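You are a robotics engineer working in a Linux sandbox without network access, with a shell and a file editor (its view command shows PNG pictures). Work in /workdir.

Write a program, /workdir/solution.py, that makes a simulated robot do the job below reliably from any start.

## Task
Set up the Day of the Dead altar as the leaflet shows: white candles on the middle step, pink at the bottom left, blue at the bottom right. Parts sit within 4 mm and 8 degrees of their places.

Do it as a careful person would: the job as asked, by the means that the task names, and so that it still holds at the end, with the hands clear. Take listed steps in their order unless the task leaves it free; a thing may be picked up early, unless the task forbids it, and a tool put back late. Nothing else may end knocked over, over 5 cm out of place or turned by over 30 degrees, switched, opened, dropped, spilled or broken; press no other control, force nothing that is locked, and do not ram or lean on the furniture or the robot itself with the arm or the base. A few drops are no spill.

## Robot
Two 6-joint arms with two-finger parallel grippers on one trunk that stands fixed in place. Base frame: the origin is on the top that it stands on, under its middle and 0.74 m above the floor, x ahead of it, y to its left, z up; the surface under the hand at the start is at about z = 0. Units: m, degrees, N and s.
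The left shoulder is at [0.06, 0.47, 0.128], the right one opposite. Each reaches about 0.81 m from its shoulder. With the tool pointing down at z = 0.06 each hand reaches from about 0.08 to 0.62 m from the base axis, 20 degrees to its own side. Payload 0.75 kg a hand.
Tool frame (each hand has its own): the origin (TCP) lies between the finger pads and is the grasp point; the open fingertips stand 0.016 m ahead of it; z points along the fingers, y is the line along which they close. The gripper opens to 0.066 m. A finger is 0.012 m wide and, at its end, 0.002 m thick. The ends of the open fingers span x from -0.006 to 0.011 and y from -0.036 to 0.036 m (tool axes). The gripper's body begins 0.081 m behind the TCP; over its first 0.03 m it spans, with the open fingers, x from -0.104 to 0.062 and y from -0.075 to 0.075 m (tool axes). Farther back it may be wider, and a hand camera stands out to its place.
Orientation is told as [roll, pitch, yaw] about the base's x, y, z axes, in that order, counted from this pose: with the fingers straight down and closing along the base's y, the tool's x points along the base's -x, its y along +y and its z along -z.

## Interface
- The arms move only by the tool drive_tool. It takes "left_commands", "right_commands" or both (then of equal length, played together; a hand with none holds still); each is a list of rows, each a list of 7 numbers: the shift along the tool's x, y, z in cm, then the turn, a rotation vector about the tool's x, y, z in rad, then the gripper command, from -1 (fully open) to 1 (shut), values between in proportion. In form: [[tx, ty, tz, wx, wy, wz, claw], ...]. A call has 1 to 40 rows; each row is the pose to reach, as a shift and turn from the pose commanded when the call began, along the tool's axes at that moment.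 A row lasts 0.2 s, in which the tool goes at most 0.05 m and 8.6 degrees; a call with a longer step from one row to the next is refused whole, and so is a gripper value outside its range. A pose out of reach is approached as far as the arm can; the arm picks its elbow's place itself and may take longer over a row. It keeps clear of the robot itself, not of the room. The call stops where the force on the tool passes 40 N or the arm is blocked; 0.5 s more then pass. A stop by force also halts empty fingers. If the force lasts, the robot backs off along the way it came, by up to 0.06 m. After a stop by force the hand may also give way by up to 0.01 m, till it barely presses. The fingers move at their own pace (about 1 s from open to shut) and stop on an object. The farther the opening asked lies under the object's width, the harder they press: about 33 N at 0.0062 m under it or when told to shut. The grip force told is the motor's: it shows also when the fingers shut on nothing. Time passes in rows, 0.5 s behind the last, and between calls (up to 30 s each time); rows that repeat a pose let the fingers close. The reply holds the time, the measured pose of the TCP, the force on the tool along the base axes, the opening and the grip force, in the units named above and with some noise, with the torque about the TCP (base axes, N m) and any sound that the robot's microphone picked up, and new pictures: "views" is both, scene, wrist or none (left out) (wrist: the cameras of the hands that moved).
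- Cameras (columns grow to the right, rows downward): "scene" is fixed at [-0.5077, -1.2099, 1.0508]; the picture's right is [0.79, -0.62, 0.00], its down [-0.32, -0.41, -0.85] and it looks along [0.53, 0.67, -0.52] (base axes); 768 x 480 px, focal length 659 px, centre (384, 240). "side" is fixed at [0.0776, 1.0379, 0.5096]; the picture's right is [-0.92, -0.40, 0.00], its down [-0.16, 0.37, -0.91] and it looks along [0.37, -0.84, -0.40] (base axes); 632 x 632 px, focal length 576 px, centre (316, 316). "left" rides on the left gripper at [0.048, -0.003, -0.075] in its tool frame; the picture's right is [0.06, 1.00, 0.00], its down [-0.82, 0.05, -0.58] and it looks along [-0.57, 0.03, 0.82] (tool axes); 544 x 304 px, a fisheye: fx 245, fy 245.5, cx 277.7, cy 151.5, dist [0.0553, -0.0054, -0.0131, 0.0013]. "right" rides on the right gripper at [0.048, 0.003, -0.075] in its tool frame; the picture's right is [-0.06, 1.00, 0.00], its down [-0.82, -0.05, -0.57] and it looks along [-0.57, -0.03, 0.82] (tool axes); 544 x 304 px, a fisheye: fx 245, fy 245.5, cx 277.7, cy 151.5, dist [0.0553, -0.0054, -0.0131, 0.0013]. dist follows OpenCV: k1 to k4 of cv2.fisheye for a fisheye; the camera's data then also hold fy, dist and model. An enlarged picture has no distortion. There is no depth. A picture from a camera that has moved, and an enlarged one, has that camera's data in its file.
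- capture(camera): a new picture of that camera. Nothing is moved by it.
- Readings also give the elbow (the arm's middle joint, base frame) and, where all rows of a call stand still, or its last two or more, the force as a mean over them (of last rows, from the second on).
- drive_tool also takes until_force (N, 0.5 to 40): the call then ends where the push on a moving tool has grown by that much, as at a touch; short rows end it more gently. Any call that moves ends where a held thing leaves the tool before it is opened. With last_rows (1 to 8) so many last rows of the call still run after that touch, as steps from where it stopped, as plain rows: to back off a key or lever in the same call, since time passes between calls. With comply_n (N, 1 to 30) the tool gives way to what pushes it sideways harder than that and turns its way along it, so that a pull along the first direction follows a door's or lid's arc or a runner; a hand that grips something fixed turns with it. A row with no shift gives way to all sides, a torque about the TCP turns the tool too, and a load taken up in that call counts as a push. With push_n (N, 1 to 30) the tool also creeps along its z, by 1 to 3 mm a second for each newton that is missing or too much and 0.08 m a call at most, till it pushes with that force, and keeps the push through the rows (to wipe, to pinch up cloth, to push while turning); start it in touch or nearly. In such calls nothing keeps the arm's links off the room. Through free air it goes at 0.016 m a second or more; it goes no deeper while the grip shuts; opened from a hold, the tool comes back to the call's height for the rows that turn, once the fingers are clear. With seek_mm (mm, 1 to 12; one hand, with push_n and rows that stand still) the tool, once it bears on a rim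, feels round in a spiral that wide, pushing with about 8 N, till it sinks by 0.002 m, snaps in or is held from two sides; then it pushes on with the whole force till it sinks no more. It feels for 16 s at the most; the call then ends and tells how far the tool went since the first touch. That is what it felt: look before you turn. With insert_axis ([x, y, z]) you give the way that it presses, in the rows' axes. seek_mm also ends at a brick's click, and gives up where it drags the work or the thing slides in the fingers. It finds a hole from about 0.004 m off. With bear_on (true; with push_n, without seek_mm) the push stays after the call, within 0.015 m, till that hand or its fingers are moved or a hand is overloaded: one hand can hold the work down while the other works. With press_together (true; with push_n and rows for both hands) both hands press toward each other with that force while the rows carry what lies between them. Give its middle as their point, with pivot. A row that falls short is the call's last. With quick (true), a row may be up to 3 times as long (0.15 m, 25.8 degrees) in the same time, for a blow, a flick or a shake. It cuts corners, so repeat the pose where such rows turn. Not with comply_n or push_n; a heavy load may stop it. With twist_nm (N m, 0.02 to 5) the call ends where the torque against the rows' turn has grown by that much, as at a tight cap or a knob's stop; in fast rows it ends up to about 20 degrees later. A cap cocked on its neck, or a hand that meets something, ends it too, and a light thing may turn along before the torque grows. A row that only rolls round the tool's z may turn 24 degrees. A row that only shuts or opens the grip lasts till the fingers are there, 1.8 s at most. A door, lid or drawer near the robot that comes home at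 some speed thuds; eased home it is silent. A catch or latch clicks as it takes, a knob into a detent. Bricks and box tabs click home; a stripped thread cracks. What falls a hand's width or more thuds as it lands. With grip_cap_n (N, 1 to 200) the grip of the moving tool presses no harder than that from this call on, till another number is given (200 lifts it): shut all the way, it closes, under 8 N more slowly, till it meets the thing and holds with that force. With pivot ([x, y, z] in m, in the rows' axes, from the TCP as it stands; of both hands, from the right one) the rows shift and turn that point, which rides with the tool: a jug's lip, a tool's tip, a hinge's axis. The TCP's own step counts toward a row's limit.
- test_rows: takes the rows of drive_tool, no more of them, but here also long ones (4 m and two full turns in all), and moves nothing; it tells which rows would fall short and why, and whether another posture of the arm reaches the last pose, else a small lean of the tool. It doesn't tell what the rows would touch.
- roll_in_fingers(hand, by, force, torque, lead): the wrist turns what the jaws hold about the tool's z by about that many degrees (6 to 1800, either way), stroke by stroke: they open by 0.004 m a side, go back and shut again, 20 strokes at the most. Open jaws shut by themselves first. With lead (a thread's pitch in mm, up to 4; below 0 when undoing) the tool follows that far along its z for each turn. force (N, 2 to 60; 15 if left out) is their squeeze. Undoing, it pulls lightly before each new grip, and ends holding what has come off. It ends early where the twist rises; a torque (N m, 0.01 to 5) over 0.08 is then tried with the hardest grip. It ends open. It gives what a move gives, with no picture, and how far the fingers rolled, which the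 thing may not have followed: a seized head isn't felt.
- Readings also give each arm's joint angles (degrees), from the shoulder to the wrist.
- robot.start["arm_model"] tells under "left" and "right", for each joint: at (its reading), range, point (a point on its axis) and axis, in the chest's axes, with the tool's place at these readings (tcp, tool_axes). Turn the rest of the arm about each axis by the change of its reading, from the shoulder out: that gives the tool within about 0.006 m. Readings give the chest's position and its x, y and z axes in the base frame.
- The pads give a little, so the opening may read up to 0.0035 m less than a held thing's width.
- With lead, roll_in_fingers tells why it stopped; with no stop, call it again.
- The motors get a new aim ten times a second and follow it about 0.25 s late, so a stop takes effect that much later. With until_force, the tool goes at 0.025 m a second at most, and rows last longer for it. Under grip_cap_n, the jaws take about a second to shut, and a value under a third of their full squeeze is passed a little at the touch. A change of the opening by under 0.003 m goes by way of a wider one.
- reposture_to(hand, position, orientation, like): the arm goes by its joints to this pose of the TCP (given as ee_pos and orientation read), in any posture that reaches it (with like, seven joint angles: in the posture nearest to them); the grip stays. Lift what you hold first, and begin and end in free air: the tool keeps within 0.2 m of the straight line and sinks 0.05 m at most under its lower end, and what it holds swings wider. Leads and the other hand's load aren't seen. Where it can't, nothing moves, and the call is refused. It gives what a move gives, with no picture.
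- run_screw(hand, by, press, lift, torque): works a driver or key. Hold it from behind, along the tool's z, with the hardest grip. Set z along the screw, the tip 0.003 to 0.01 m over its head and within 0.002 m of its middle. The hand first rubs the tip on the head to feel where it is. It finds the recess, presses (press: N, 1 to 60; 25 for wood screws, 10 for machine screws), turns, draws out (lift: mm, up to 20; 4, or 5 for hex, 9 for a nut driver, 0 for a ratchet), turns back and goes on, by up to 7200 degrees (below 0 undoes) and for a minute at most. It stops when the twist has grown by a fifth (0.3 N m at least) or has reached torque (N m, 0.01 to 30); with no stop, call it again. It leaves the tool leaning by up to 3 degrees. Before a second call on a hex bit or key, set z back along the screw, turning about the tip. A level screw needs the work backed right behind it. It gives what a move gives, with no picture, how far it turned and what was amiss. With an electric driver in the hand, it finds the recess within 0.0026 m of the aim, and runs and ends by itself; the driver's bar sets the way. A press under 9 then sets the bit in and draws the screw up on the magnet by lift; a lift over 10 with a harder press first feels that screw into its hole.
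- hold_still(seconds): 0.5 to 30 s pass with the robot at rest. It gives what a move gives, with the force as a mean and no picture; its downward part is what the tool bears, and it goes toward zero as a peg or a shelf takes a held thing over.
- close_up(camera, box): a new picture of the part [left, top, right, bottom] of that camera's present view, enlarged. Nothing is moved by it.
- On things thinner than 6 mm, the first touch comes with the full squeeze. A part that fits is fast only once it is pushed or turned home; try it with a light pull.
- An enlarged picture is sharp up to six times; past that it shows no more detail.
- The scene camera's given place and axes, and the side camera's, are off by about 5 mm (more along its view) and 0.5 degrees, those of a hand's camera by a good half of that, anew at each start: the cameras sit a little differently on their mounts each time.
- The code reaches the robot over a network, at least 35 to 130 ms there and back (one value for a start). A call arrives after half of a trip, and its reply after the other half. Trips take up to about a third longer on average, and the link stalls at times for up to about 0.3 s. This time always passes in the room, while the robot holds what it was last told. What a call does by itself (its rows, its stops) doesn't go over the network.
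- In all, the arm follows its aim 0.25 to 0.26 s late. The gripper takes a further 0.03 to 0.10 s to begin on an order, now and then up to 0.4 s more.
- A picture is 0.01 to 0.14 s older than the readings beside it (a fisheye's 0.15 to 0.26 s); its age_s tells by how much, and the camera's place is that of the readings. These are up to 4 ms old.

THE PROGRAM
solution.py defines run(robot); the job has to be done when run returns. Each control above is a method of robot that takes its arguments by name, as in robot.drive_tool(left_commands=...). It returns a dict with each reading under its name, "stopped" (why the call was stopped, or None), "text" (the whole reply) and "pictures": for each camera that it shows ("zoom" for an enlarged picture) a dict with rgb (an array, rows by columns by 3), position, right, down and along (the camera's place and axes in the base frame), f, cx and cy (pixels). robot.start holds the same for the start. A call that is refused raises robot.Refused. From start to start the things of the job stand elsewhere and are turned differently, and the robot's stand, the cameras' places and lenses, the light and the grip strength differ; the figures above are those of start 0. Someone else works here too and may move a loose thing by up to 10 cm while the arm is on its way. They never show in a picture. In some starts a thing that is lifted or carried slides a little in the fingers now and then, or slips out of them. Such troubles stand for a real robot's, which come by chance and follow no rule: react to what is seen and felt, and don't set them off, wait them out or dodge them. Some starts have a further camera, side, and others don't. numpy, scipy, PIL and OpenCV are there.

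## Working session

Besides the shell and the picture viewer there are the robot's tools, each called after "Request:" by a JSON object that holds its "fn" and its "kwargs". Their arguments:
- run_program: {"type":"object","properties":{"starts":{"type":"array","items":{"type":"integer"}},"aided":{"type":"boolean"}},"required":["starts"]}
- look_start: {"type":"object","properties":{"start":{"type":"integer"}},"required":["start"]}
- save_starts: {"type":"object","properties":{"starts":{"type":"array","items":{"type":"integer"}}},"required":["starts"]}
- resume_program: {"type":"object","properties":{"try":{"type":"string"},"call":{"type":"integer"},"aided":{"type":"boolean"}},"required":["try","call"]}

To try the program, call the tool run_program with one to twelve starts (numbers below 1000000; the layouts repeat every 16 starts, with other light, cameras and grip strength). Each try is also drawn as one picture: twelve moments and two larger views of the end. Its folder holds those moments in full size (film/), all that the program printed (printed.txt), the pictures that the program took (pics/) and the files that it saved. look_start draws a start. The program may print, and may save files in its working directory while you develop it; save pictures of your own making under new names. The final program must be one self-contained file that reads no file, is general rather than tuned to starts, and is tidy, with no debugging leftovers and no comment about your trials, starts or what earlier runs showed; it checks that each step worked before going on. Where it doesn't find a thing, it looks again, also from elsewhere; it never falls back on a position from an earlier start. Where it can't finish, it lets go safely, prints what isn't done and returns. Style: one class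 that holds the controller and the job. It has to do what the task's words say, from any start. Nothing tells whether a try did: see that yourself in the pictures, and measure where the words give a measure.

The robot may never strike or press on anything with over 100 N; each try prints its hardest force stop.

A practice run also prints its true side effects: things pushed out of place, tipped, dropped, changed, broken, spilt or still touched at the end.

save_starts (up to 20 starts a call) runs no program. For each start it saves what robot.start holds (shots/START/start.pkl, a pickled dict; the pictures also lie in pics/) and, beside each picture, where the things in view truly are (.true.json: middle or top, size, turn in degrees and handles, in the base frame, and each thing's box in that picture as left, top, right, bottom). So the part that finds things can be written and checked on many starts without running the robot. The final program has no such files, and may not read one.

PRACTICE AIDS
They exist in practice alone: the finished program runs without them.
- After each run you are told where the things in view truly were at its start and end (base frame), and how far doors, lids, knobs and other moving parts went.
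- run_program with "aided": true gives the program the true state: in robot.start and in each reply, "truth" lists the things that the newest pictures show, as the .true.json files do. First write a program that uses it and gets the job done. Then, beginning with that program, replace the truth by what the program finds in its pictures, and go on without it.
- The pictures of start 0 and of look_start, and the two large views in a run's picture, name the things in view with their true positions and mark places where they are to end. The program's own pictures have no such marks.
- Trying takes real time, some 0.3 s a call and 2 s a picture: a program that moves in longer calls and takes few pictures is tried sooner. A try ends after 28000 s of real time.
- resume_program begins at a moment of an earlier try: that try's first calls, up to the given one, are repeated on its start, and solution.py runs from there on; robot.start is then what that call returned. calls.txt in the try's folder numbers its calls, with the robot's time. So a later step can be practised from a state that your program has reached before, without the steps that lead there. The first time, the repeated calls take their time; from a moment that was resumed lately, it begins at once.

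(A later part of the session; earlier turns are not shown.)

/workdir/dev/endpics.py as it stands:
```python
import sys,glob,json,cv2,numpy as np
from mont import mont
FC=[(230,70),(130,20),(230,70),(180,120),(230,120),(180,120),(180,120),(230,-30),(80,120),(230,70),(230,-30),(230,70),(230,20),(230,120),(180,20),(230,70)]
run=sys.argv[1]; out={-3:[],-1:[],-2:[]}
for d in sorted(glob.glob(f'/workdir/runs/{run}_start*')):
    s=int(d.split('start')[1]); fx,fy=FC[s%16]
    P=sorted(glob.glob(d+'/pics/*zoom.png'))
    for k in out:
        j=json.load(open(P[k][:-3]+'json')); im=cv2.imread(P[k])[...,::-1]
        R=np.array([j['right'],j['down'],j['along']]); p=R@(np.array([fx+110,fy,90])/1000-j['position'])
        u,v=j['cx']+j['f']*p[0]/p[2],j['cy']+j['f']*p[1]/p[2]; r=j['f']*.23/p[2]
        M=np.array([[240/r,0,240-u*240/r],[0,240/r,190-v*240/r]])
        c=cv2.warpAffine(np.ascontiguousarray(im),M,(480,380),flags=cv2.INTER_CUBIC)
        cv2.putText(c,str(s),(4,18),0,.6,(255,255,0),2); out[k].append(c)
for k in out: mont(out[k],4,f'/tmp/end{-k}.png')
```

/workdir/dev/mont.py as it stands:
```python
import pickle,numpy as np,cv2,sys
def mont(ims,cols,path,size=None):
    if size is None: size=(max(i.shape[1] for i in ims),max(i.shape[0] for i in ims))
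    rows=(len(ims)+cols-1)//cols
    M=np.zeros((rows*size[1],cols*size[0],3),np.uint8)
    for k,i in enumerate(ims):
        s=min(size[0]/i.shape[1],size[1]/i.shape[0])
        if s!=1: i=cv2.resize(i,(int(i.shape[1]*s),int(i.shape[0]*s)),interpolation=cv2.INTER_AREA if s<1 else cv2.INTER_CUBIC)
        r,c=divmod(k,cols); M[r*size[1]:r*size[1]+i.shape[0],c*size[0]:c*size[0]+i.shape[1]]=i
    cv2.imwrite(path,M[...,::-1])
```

```bash
cd /workdir; cmp solution.py dev/final_v2.py && echo same; ls runs | tail -20; cd dev; python - 038 < endpics.py; python - 038 < endxy.py
```

```text
same
034_start327
034_start328
034_start329
034_start330
034_start331
035_start327
036_start327
037_start104
038_start332
038_start333
038_start334
038_start335
038_start340
038_start342
038_start343
038_start344
038_start348
038_start349
038_start350
038_start351
332 tamal 3.6 mm (from plate 2.4) -3.0 deg | plate 1.3 | [ 3.5 -1. ] [ 1.1 -0.6] bowl at [375.4  20.4]
333 tamal 2.8 mm (from plate 2.8) -2.3 deg | plate 0.2 | [2.8 0.1] [0.  0.2] bowl at [374.6 121. ]
334 tamal 2.0 mm (from plate 1.3) -2.1 deg | plate 1.1 | [1.8 0.9] [0.6 0.9] bowl at [325.4  20.1]
335 tamal 1.1 mm (from plate 1.1) 0.1 deg | plate 2.2 | [1.1 0.1] [2.2 0. ] bowl at [375.3  69.7]
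340 tamal 2.4 mm (from plate 1.0) 2.4 deg | plate 1.9 | [1.4 2. ] [0.4 1.8] bowl at [374.6 121.6]
342 tamal 1.6 mm (from plate 2.2) 1.6 deg | plate 2.0 | [1.  1.3] [-1.2  1.5] bowl at [325.8 121.3]
343 tamal 2.2 mm (from plate 1.7) 2.1 deg | plate 0.5 | [ 2.  -0.8] [ 0.5 -0.2] bowl at [376.2 -28.3]
344 tamal 2.3 mm (from plate 1.4) -1.3 deg | plate 1.4 | [ 2.2 -0.9] [ 0.8 -1.1] bowl at [224.4 121. ]
348 tamal 0.8 mm (from plate 0.6) 1.4 deg | plate 1.0 | [0.3 0.8] [0.8 0.5] bowl at [375.  20.]
349 tamal 0.9 mm (from plate 1.7) 0.3 deg | plate 1.1 | [-0.6 -0.6] [ 1.1 -0.3] bowl at [374.3 121.1]
350 tamal 3.0 mm (from plate 1.5) -2.1 deg | plate 1.8 | [2.9 0.6] [1.5 1. ] bowl at [324.6  19.4]
351 tamal 2.8 mm (from plate 1.6) 1.5 deg | plate 2.3 | [0.9 2.7] [1.8 1.4] bowl at [375.7  71.1]
```

```bash
cd /workdir; ls runs/038_start348 | head -30; cat runs/038_start348/printed.txt; wc -l solution.py; wc -l dev/src/*
```

```text
calls.txt
film
film.png
pics
printed.txt
solution.py
Setback: the fingers missed the ring
Setback: things have been moved
Setback: the ring is out of reach
Setback: the ring is out of reach
Setback: the ring is out of reach
Setback: the ring is out of reach
Setback: the ring is out of reach
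Setback: the ring is out of reach
Not done: ring, bowl
1787 solution.py
   336 dev/src/p1_geometry.py
   314 dev/src/p2_vision.py
   293 dev/src/p3_motion.py
   251 dev/src/p4_seeing.py
   142 dev/src/p5_planning.py
   216 dev/src/p6_handling.py
   267 dev/src/p7_job.py
  1819 total
```

View /tmp/end3.png

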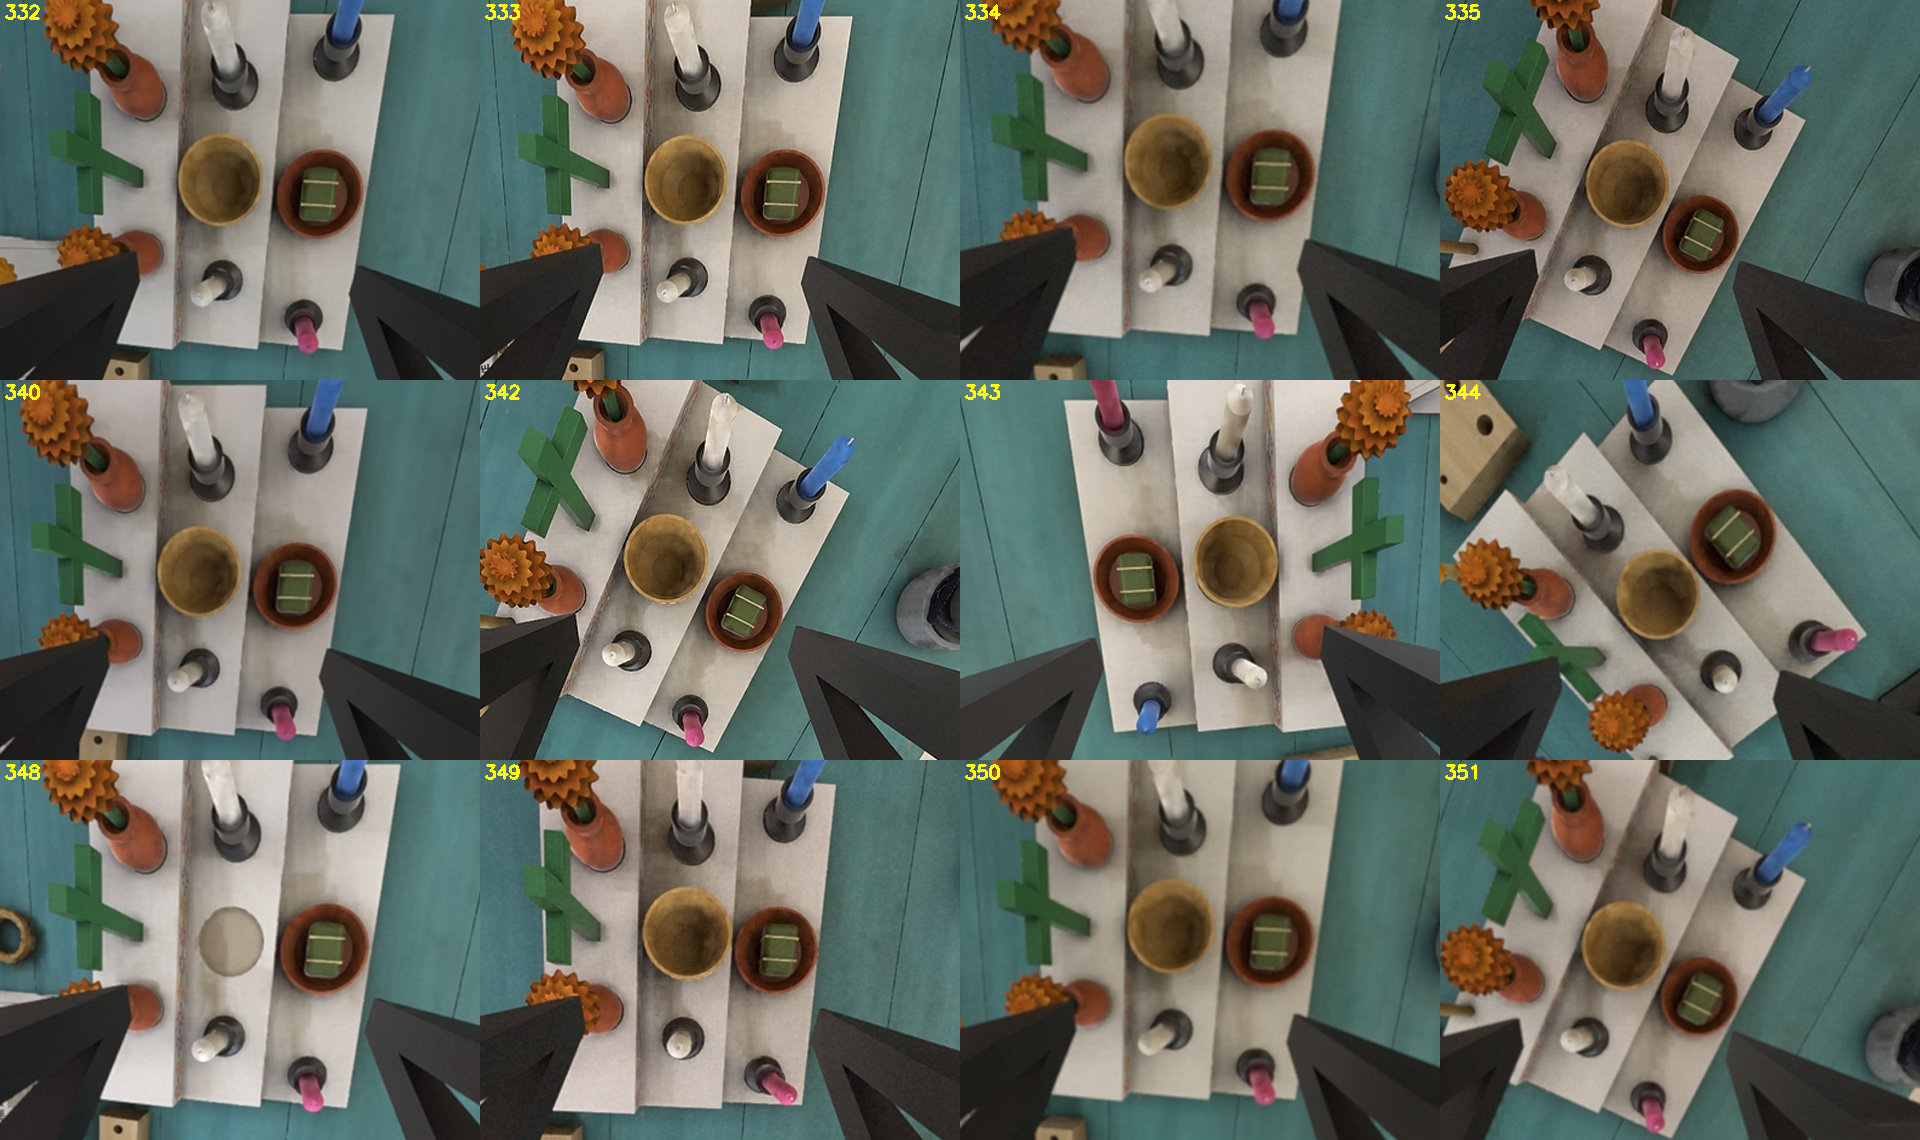

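View /workdir/runs/038_start348/film.png

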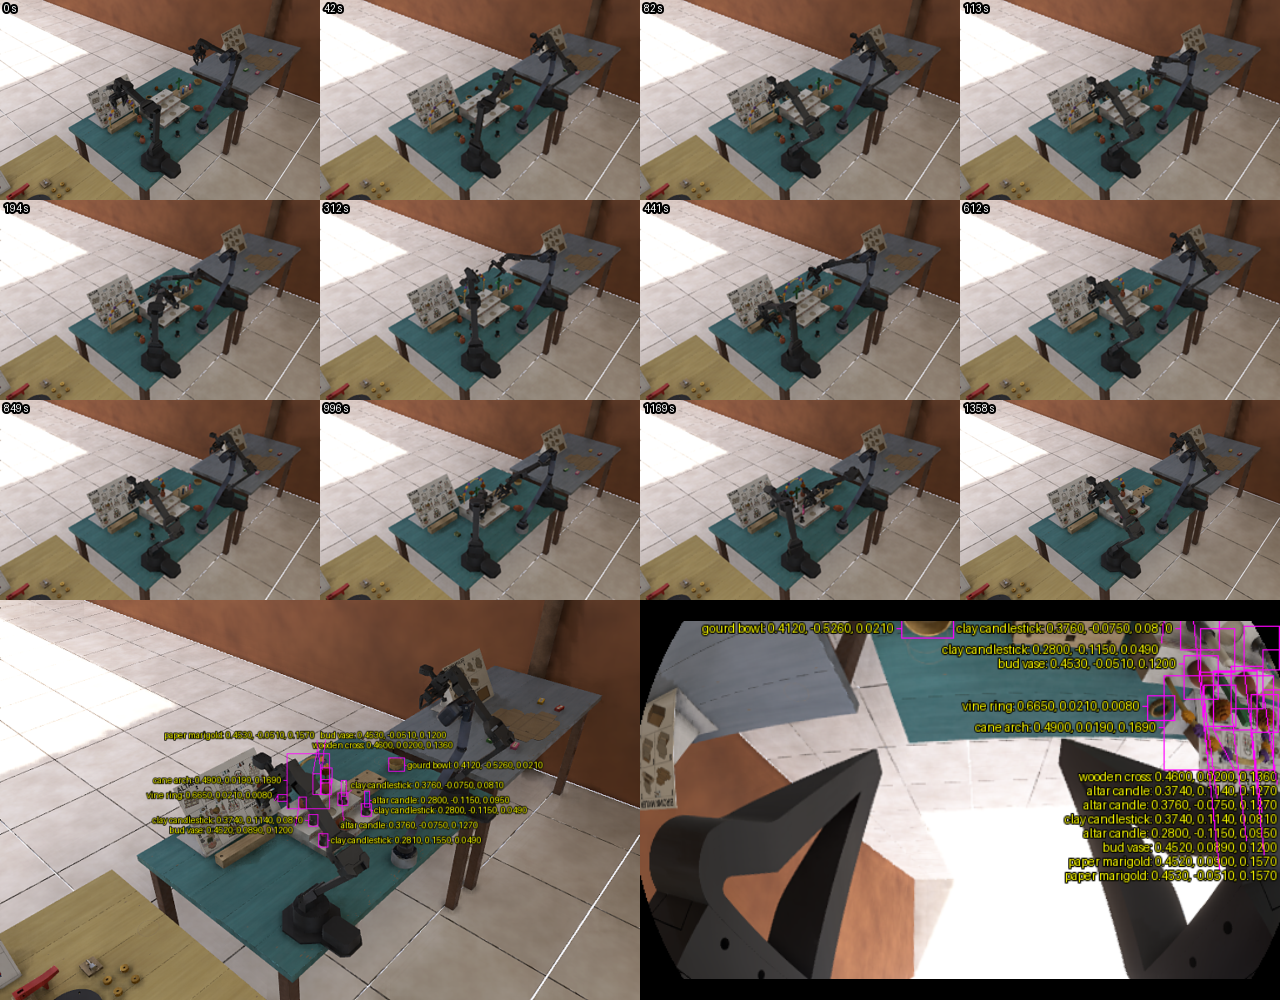

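```bash
cd /workdir/dev; cat src/p1_geometry.py
```

```text
"""Sets up the Day of the Dead altar with two arms, in the leaflet's order.

Things are found by fitting their known shapes to the pictures of the hands' cameras, and the altar
itself is the target by which the arms are calibrated. One hand sets each part while the other watches.

Lengths are in millimetres, and poses are 4 x 4 matrices in the base frame.
"""
from contextlib import suppress
from functools import cache
from types import SimpleNamespace as Record

import cv2
import numpy as np
from numpy.linalg import inv, norm
from scipy import ndimage
from scipy.optimize import least_squares
from scipy.spatial import ConvexHull, cKDTree
from scipy.spatial.distance import cdist
from scipy.spatial.transform import Rotation

# ------------------------------------------------------------------ poses

DEG = np.pi / 180
DOWN = np.diag([-1., 1, -1, 1])
UP = np.array([0., 0, 1])


def shift(x=0., y=0., z=0.):
    """Translations as 4 x 4 matrices."""
    offset = np.stack(np.broadcast_arrays(x, y, z), -1)
    pose = np.tile(np.eye(4), offset.shape[:-1] + (1, 1))
    pose[..., :3, 3] = offset
    return pose


def turn(axis, angle):
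    """Rotations about the axis "x", "y" or "z" as 4 x 4 matrices."""
    i, j = {"x": (1, 2), "y": (2, 0), "z": (0, 1)}[axis]
    pose = np.tile(np.eye(4), np.shape(angle) + (1, 1))
    pose[..., i, i] = pose[..., j, j] = np.cos(angle)
    pose[..., j, i] = np.sin(angle)
    pose[..., i, j] = -pose[..., j, i]
    return pose


def twist(step):
    """Poses from shifts and rotation vectors."""
    pose = shift(*step.T[:3])
    pose[..., :3, :3] = Rotation.from_rotvec(step[..., 3:]).as_matrix()
    return pose


def untwist(pose):
    """Shifts and rotation vectors from poses."""
    return np.hstack([pose[..., :3, 3], Rotation.from_matrix(pose[..., :3, :3]).as_rotvec()])


def apply(pose, points):
    """Points carried by a pose, or by each of many poses."""
    offset = pose[..., None, :3, 3] if np.ndim(points) > 1 else pose[..., :3, 3]
    return points @ np.swapaxes(pose[..., :3, :3], -1, -2) + offset


def unit(vectors):
    return vectors / (norm(vectors, axis=-1, keepdims=True) + 1e-12)


def dot(a, b):
    return np.einsum("...i,...i", a, b)


def combos(*axes):
    """Every combination of the given values, as one flat array per axis."""
    return [values.ravel() for values in np.meshgrid(*axes, indexing="ij")]


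def around(count):
    """Angles spread evenly over a full turn."""
    return np.arange(count) * 2 * np.pi / count


def eased(count):
    """Steps from nothing to one that begin and end gently."""
    speeds = np.minimum(np.arange(1, count + 1), np.arange(count, 0, -1)).clip(max=4)
    return speeds.cumsum() / speeds.sum()


# ------------------------------------------------------------------ shapes

def solid(points, colour, hollow=False):
    """A convex piece with its face planes, samples of its edges and points on its skin."""
    points = np.asarray(points, float)
    hull = ConvexHull(points)
    normals, corners = hull.equations[:, :3], points[hull.simplices]
    centre = (points.min(0) + points.max(0)) / 2
    radius = norm(points - centre, axis=1).max()
    face, slot = np.nonzero((hull.neighbors > np.arange(len(normals))[:, None])
                            & (dot(normals[:, None], normals[hull.neighbors]) < .99999))
    start, end = corners[face, (slot + 1) % 3], corners[face, (slot + 2) % 3]
    counts = np.ceil(norm(end - start, axis=1) / np.clip(radius / 25, 2.5, 8)).astype(int)
    edges = np.stack([start, (end - start) / counts[:, None], normals[face],
                      normals[hull.neighbors[face, slot]]], 1).repeat(counts, 0)
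    edges[:, 0] += edges[:, 1] * np.concatenate([np.arange(n) + .5 for n in counts])[:, None]
    area = norm(np.cross(corners[:, 1] - corners[:, 0], corners[:, 2] - corners[:, 0]), axis=1) / 2
    area *= ~(hollow & (normals[:, 2] > .999))
    random = np.random.default_rng(0)
    drawn = random.choice(len(area), int(area.sum() / np.clip(radius / 8, 5, 25)), p=area / area.sum())
    skin = np.einsum("ij,ijk->ik", random.dirichlet([1, 1, 1], len(drawn)), corners[drawn])
    return Record(planes=np.unique(hull.equations.round(5), axis=0), corners=points[hull.vertices],
                  edges=edges, skin=skin, centre=centre, radius=radius, colour=colour, volume=hull.volume)


def shape(*pieces, marks=(), rough=.25):
    """A rigid shape made of convex pieces; the real surface strays from them by about rough."""
    corners = np.vstack([piece.corners for piece in pieces])
    centre = (corners.min(0) + corners.max(0)) / 2
    return Record(pieces=pieces, corners=corners, rough=rough,
                  centre=centre, radius=norm(corners - centre, axis=1).max(),
                  centres=np.array([piece.centre for piece in pieces]),
                  radii=np.array([piece.radius for piece in pieces]),
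                  edges=np.vstack([piece.edges for piece in (*pieces, *marks)]),
                  colours=np.concatenate([[piece.colour] * len(piece.edges) for piece in (*pieces, *marks)]),
                  skin=np.vstack([piece.skin for piece in pieces]))


def mark(corners, colour):
    """The rim of a hollow in a level face, as edges that show from anywhere above it."""
    steps = (np.roll(corners, -1, 0) - corners).repeat(2, 0) / 2
    points = corners.repeat(2, 0) + steps * np.resize([.6, 1.4], len(steps))[:, None]
    outward = np.cross(unit(steps), UP) / 4
    return Record(edges=np.stack([points, steps, outward + UP, outward - UP], 1), colour=colour)


def box(xs, ys, zs):
    """The corners of a box, or the points of a grid."""
    return np.stack(combos(xs, ys, zs), 1)


def lathe(*profile, sides=36):
    """The corners of a body turned about z from (radius, height) pairs."""
    grow = 1 + (np.pi / sides) ** 2 / 4
    return apply(turn("z", around(sides)), np.array([(r * grow, 0, z) for r, z in profile])).reshape(-1, 3)


def ball(centre, radius):
    slopes = np.linspace(-75, 75, 6) * DEG
    return lathe(*zip(radius * np.cos(slopes), radius * np.sin(slopes)), sides=12) + centre


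def hoop(radius, half_width, half_height, angles):
    """The corners of each stretch of a tube that is bent about z."""
    section = np.c_[radius + half_width * np.cos(around(12)), np.zeros(12), half_height * np.sin(around(12))]
    sections = apply(turn("z", angles), section)
    return [np.vstack(pair) for pair in zip(sections, sections[1:])]


def beads(start, end, count):
    """A row of spheres, each as x, y, z and radius."""
    return np.linspace(start, end, count)


TABLE, WHITE, BEIGE, BLACK, CLAY, STRAW, WOOD, ORANGE, GREEN, OLIVE, PINK, BLUE, PURPLE, WAX, HOLE, LIT = range(16)

STEPS = ((0, 100, 30), (100, 190, 62), (190, 275, 94))  # front, back and height of each step
SEATS = {  # the hollows in the altar: x, y and z of the one on the left or in the middle, and its radius
    "arch": (260, 120, 94, 5.6), "vase": (222, 70, 94, 20.3), "middle": (145, 95, 62, 22.5),
    "ring": (145, 0, 62, 33.5), "bottom": (50, 135, 30, 22.5), "plate": (50, 0, 30, 28.4)}
SLOT = np.array([230, 0, 94])
RIMS = [mark(lathe((radius, z), sides=int(radius / 3) + 8) + (x, side, 0), HOLE if name == "arch" else BEIGE)
        for name, (x, y, z, radius) in SEATS.items() for side in {y, -y}]
RIMS.append(mark(SLOT + np.array([(1, 1, 0), (-1, 1, 0), (-1, -1, 0), (1, -1, 0)]) * (6.3, 8.3, 0), HOLE))
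BOW = shift(z=96) @ turn("z", 90 * DEG) @ turn("x", 90 * DEG)
SHEET = turn("y", 30 * DEG)
SHAPES = {
    "altar": shape(*[solid(box((front, back), (-170, 170), (0, top)), WHITE) for front, back, top in STEPS],
                   marks=RIMS),
    "block": shape(solid(box((-60, 60), (-100, 100), (0, 34)), WOOD)),
    "rack": shape(solid(box((-25, 25), (-135, 135), (0, 41)), WOOD)),
    "leaflet": shape(solid(apply(SHEET, box((0, 3), (-210, 210), (8, 304))), WHITE)),
    "arch": shape(*[solid(lathe((5.5, 0), (5.5, 96), sides=16) + (0, y, 0), STRAW) for y in (-120, 120)],
                  *[solid(apply(BOW, stretch), STRAW) for stretch in hoop(120, 5.5, 5.5, np.linspace(0, np.pi, 13))],
                  *[solid(ball(0, 13) * (.7, 1, 1) + apply(BOW @ turn("z", angle * DEG), [120, 0, 0]),
                          ORANGE if angle % 2 else PURPLE)
                    for angle in (15, 30, 45, 60, 120, 135, 150, 165)]),
    "cross": shape(solid(box((-6, 6), (-8, 8), (0, 155)), GREEN), solid(box((-6, 6), (-40, 40), (111, 127)), GREEN)),
    "vase": shape(solid(lathe((18, 0), (20.4, 9), (22.2, 24.5), (19, 38), (12, 47)), CLAY),
                  solid(lathe((12, 47), (15, 58)), CLAY)),
    "marigold": shape(solid(lathe((3, 0), (4.5, 2), (4.5, 73), sides=16), GREEN),
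                      solid(lathe((4.5, 73), (8, 81), sides=16), GREEN),
                      solid(lathe((11, 81), (20, 88), (20, 98), (14, 104), (7, 108), sides=16), ORANGE)),
    "ring": shape(*[solid(stretch + (0, 0, 8.3), STRAW)
                    for stretch in hoop(26.5, 5.4, 7.2, np.linspace(0, 2 * np.pi, 21))], rough=.7),
    "bowl": shape(solid(lathe((12, 0), (16, 2), (32.5, 16), (37.6, 30), (39, 42)), STRAW, hollow=True)),
    "candlestick": shape(solid(lathe((21, 0), (21, 4), (9, 12)), BLACK), solid(lathe((9, 12), (9, 18)), BLACK),
                         solid(lathe((9, 18), (14.3, 22), (15.2, 44.4)), BLACK)),
    **{name: shape(solid(lathe((8.9, 0), (8.9, 85), (3, 92), sides=24), colour))
       for name, colour in (("white candle", WAX), ("pink candle", PINK), ("blue candle", BLUE))},
    "plate": shape(solid(lathe((27, 0), (27, 5)), CLAY), solid(lathe((29, 5), (44, 22)), CLAY, hollow=True)),
    "tamal": shape(solid(np.vstack([ball(centre, 6) for centre in box((-11, 11), (-19, 19), (6, 18))]), OLIVE),
                   rough=.5),
}
ROUND = ("vase", "marigold", "ring", "bowl", "candlestick", "white candle", "pink candle", "blue candle", "plate")
SLENDER = ("arch", "cross", "marigold")  # these do not stand on the table by themselves
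HOLES = {  # the holder in which a kind of part is laid out, and its holes there
    "arch": ("rack", [(0, 0)]), "cross": ("block", [(40, 0)]),
    "candle": ("block", [(-35, y) for y in (-75, -25, 25, 75)])}

LEAFLET = (  # each step's part, the earlier step that it rests on, its place there, and how deep it goes in
    ("arch", None, (260, 0, 58), 36), ("cross", None, (230, 0, 58), 36),
    ("vase", None, (222, 70, 91), 3), ("vase", None, (222, -70, 91), 3),
    ("marigold", 2, (0, 0, 12), 46), ("marigold", 3, (0, 0, 12), 46),
    ("ring", None, (145, 0, 59), 3), ("bowl", 6, (0, 0, 8), 5),
    ("candlestick", None, (145, 95, 59), 3), ("candlestick", None, (145, -95, 59), 3),
    ("candlestick", None, (50, 135, 27), 3), ("candlestick", None, (50, -135, 27), 3),
    ("white candle", 8, (0, 0, 22), 22), ("white candle", 9, (0, 0, 22), 22),
    ("pink candle", 10, (0, 0, 22), 22), ("blue candle", 11, (0, 0, 22), 22),
    ("plate", None, (50, 0, 27), 3), ("tamal", 16, (0, 0, 10), 1))
STOCK = {  # what lies on the table, in the order in which it is sought
    "rack": 1, "arch": 1, "block": 1, "leaflet": 1, "cross": 1, "pink candle": 1, "blue candle": 1, "white candle": 2,
    "plate": 1, "bowl": 1, "vase": 2, "ring": 1, "marigold": 2, "tamal": 1, "candlestick": 4}
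GRASPS = {  # the point between the pads, the jaws' yaw and slants there, the width, the depth of the bite, a handicap
    "arch": [((0, 0, 216), 90, range(-75, 76, 15), 11, 13, 0), ((0, 0, 216), 0, [90], 11, 4, 25)]
    + [((0, 120, 70), yaw, [0], 11, 6, 40) for yaw in (0, 45, 90, 135)],
    "cross": [((0, 0, z), 90, [0], 12, 11, handicap) for z, handicap in ((142, 0), (119, 0), (85, 1))]
    + [((0, 0, z), 0, [0], 16, 10, 1) for z in (143, 85)],
    "vase": [((0, 0, 25), 0, [0], 44, 8, 0), ((0, 0, 50), 0, [0], 32, 8, 2),
             ((0, 0, 25), 0, (-20, 20), 45, 8, 40), ((0, 0, 29), 0, [90], 58, 4, 45)],
    "marigold": [((0, 0, z), 0, [0], 9, 8, (66 - z) / 5) for z in (66, 58, 50, 42)]
    + [((0, 0, 93), 0, [0], 39, 6, 45)],
    "ring": [((0, 26.5, 9), 0, (-30, -15, 0, 15, 30), 12, 5, 0), ((0, 25, 11), 0, (-38, -30, -22), 12, 4, 15)],
    "bowl": [((0, 37, 36), 0, [-7], 6, 7, 0)],
    "candlestick": [((0, 0, 33), 0, [0], 30, 8, 0), ((0, 0, 36), 0, (-20, -10, 10, 20), 33, 9, 40),
                    ((0, 0, 2), 0, [0], 42, 6, 40), ((0, 0, 22), 0, [90], 44, 4, 45)],
    "candle": [((0, 0, z), 0, [0], 18, 9, 0) for z in (72, 58, 44)],
    "plate": [((0, 38.5, 17.5), 0, (-49, -40), 4, 6, 0), ((0, 39.5, 18.5), 0, [-25], 6, 6, 35),
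              ((0, 0, 1), 0, [0], 54, 4, 40)],
    "tamal": [((0, 0, z), yaw, slants, width, bite, handicap + .4 * max(slants))
              for yaw, width, handicap in ((90, 34, 0), (0, 50, 3), (60, 46, 25), (-60, 46, 25),
                                           (30, 56, 35), (-30, 56, 35))
              for z, bite, slants in ((14, 6, [0]), (11, 1, (-15, -10, 10, 15)), (12.5, 0, (-30, -22, 22, 30)))]}


def family(kind):
    """A kind without its colour."""
    return kind.split()[-1]


def symmetries(kind):
    """The turns that leave a kind of part as it is."""
    return turn("z", around(24 if kind in ROUND else 2))


@cache
def rests(kind):
    """The poses in which a kind of thing can rest over the origin, the usual one first."""
    form = SHAPES[kind]
    poses = turn("y", around(360)) @ shift(*-form.centre)
    heights = -apply(poses, form.corners)[..., 2].min(1)
    dips = np.flatnonzero(np.all([heights <= np.roll(heights, step) for step in range(-12, 13)], 0))
    dips = dips[dips <= (170 if kind in ("ring", "tamal") else 180)]
    return shift(z=heights[dips]) @ poses[dips]


# ------------------------------------------------------------------ the arms

UPPER_ARM, FOREARM, HAND = np.hypot(300, 60), 300, 199.7
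BEND = np.arctan2(60, 300)
JOINT_LOW = np.array([-120, -75, 22, -150, 14, -163]) * DEG
JOINT_HIGH = np.array([120, 68, 165, 150, 121, 163]) * DEG
RESERVE = 2 * DEG  # how far a joint may go past these limits, which hold for planning
FRICTION = np.array([.12, .75, .38, .14, .17, .14]) * DEG  # by how much each joint trails its command
OPEN = 66
PADS = np.array([2.7, 0, 8])  # where the fingers hold a thing, in the tool's frame

FINGER_BEADS = np.vstack([beads((3, 1.5, 14.5, 1.5), (2, 4, 4, 3.5), 4), beads((2, 5.5, -1, 4), (0, 15, -35, 9), 5),
                          beads((-1, 1.5, 14.5, 1.5), (-16, 12, -48, 8), 8),
                          beads((7, 1.5, 14.5, 1.5), (22, 12, -48, 8), 8), [(0, 15, -62, 17)]])
LINK_BEADS = (  # spheres that fill the upper arm, the forearm and the hand
    [beads((0, 0, 130, 42), (0, 0, 290, 42), 4)],
    [beads((0, 0, 0, 50), (0, 0, 200, 36), 6), beads((0, 0, 235, 38), (0, 0, 300, 42), 3)],
    [beads((0, -60, -90, 19), (0, 60, -90, 19), 8), beads((-22, -25, -88, 17), (-22, 25, -88, 17), 3),
     beads((22, -25, -88, 17), (22, 25, -88, 17), 3), beads((35, 0, -95, 18), (52, 0, -83, 15), 2),
     beads((-92, 0, -115, 29), (-12, 0, -115, 29), 5), beads((0, 0, -145, 38), (0, 0, -190, 42), 2)])
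LINKS = [shape(*[solid(np.vstack([ball(bead[:3], bead[3]) for bead in row[[0, -1]]]), BLACK) for row in rows])
         for rows in LINK_BEADS]
FINGER = np.vstack([box((-2, 8), (0, 2), [16]), box((-7, 12), (1.3, 9), [0]), box((-18, 19), (4, 23), [-30]),
                    box((-24, 30), (5, 26), [-48]), box((-18, 20), (7, 26), [-73])])
FINGERS = {side: shape(solid(FINGER * (1, side, 1), BLACK)) for side in (1, -1)}
PEDESTAL = shape(solid(lathe((105, -128), (105, -112), sides=12), BLACK),
                 solid(lathe((75, -112), (72, -45), (55, 30), sides=12), BLACK),
                 solid(box((-200, -60), (-50, 50), (-128, -50)), BLACK))
KEEP_OUT = (0, 0, -75, 119)  # a sphere under the shoulder that the robot does not let its hand enter
HUB = 40  # how near the wrist may come to the waist's axis, where the tool's pose no longer decides the posture
MAST = shape(solid(lathe((45, 0), (45, 50), (25, 80), sides=12), BLACK),
             solid(np.vstack([ball((-10, 0, 80), 26), ball((-170, 0, 580), 32)]), BLACK),
             solid(ball((-135, 0, 670), 85), BLACK))


def hand_beads(opening):
    """Spheres that fill an empty hand, in the tool's frame."""
    fingers = FINGER_BEADS + (0, opening / 2, 0, 0)
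    return np.vstack([*LINK_BEADS[2], fingers, fingers * (1, -1, 1, 1)])


def frames(joints):
    """Poses of the upper arm, the forearm and the tool, seen from the shoulder."""
    waist, shoulder, elbow, roll, wrist, spin = np.moveaxis(joints, -1, 0)
    upper = turn("z", waist) @ turn("y", shoulder)
    fore = upper @ shift(60, 0, 300) @ turn("y", elbow)
    return upper, fore, fore @ shift(z=FOREARM) @ turn("z", roll) @ turn("y", wrist) @ turn("z", spin) @ shift(z=HAND)


def forward(joints):
    return frames(joints)[2]


def inverse(tool):
    """Joint angles for tool poses seen from the shoulder; beyond reach the elbow comes out just past its limit."""
    x, y, z = np.moveaxis(tool[..., :3, 3] - HAND * tool[..., :3, 2], -1, 0)
    cosine = (x * x + y * y + z * z - UPPER_ARM ** 2 - FOREARM ** 2) / (2 * UPPER_ARM * FOREARM)
    bend = np.maximum(np.arccos(np.clip(cosine, -1, 1)), JOINT_LOW[2] - RESERVE - BEND)
    lean = np.arctan2(np.hypot(x, y), z) - np.arctan2(FOREARM * np.sin(bend), UPPER_ARM + FOREARM * np.cos(bend))
    waist = np.arctan2(y, x)
    wrist = turn("y", -lean - bend) @ turn("z", -waist) @ tool
    return np.stack([waist, lean - BEND, bend + BEND, np.arctan2(wrist[..., 1, 2], wrist[..., 0, 2]),
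                     np.arccos(np.clip(wrist[..., 2, 2], -1, 1)), np.arctan2(wrist[..., 2, 1], -wrist[..., 2, 0])], -1)


def sag(joints):
    """How far the arm's weight pulls each joint beyond its command."""
    upper, fore = np.sin(joints[..., 1] + BEND), np.sin(joints[..., 1] + joints[..., 2])
    angles = np.zeros_like(joints)
    angles[..., 1], angles[..., 2] = .7 * upper + .55 * fore, .6 * fore
    return angles * DEG
```

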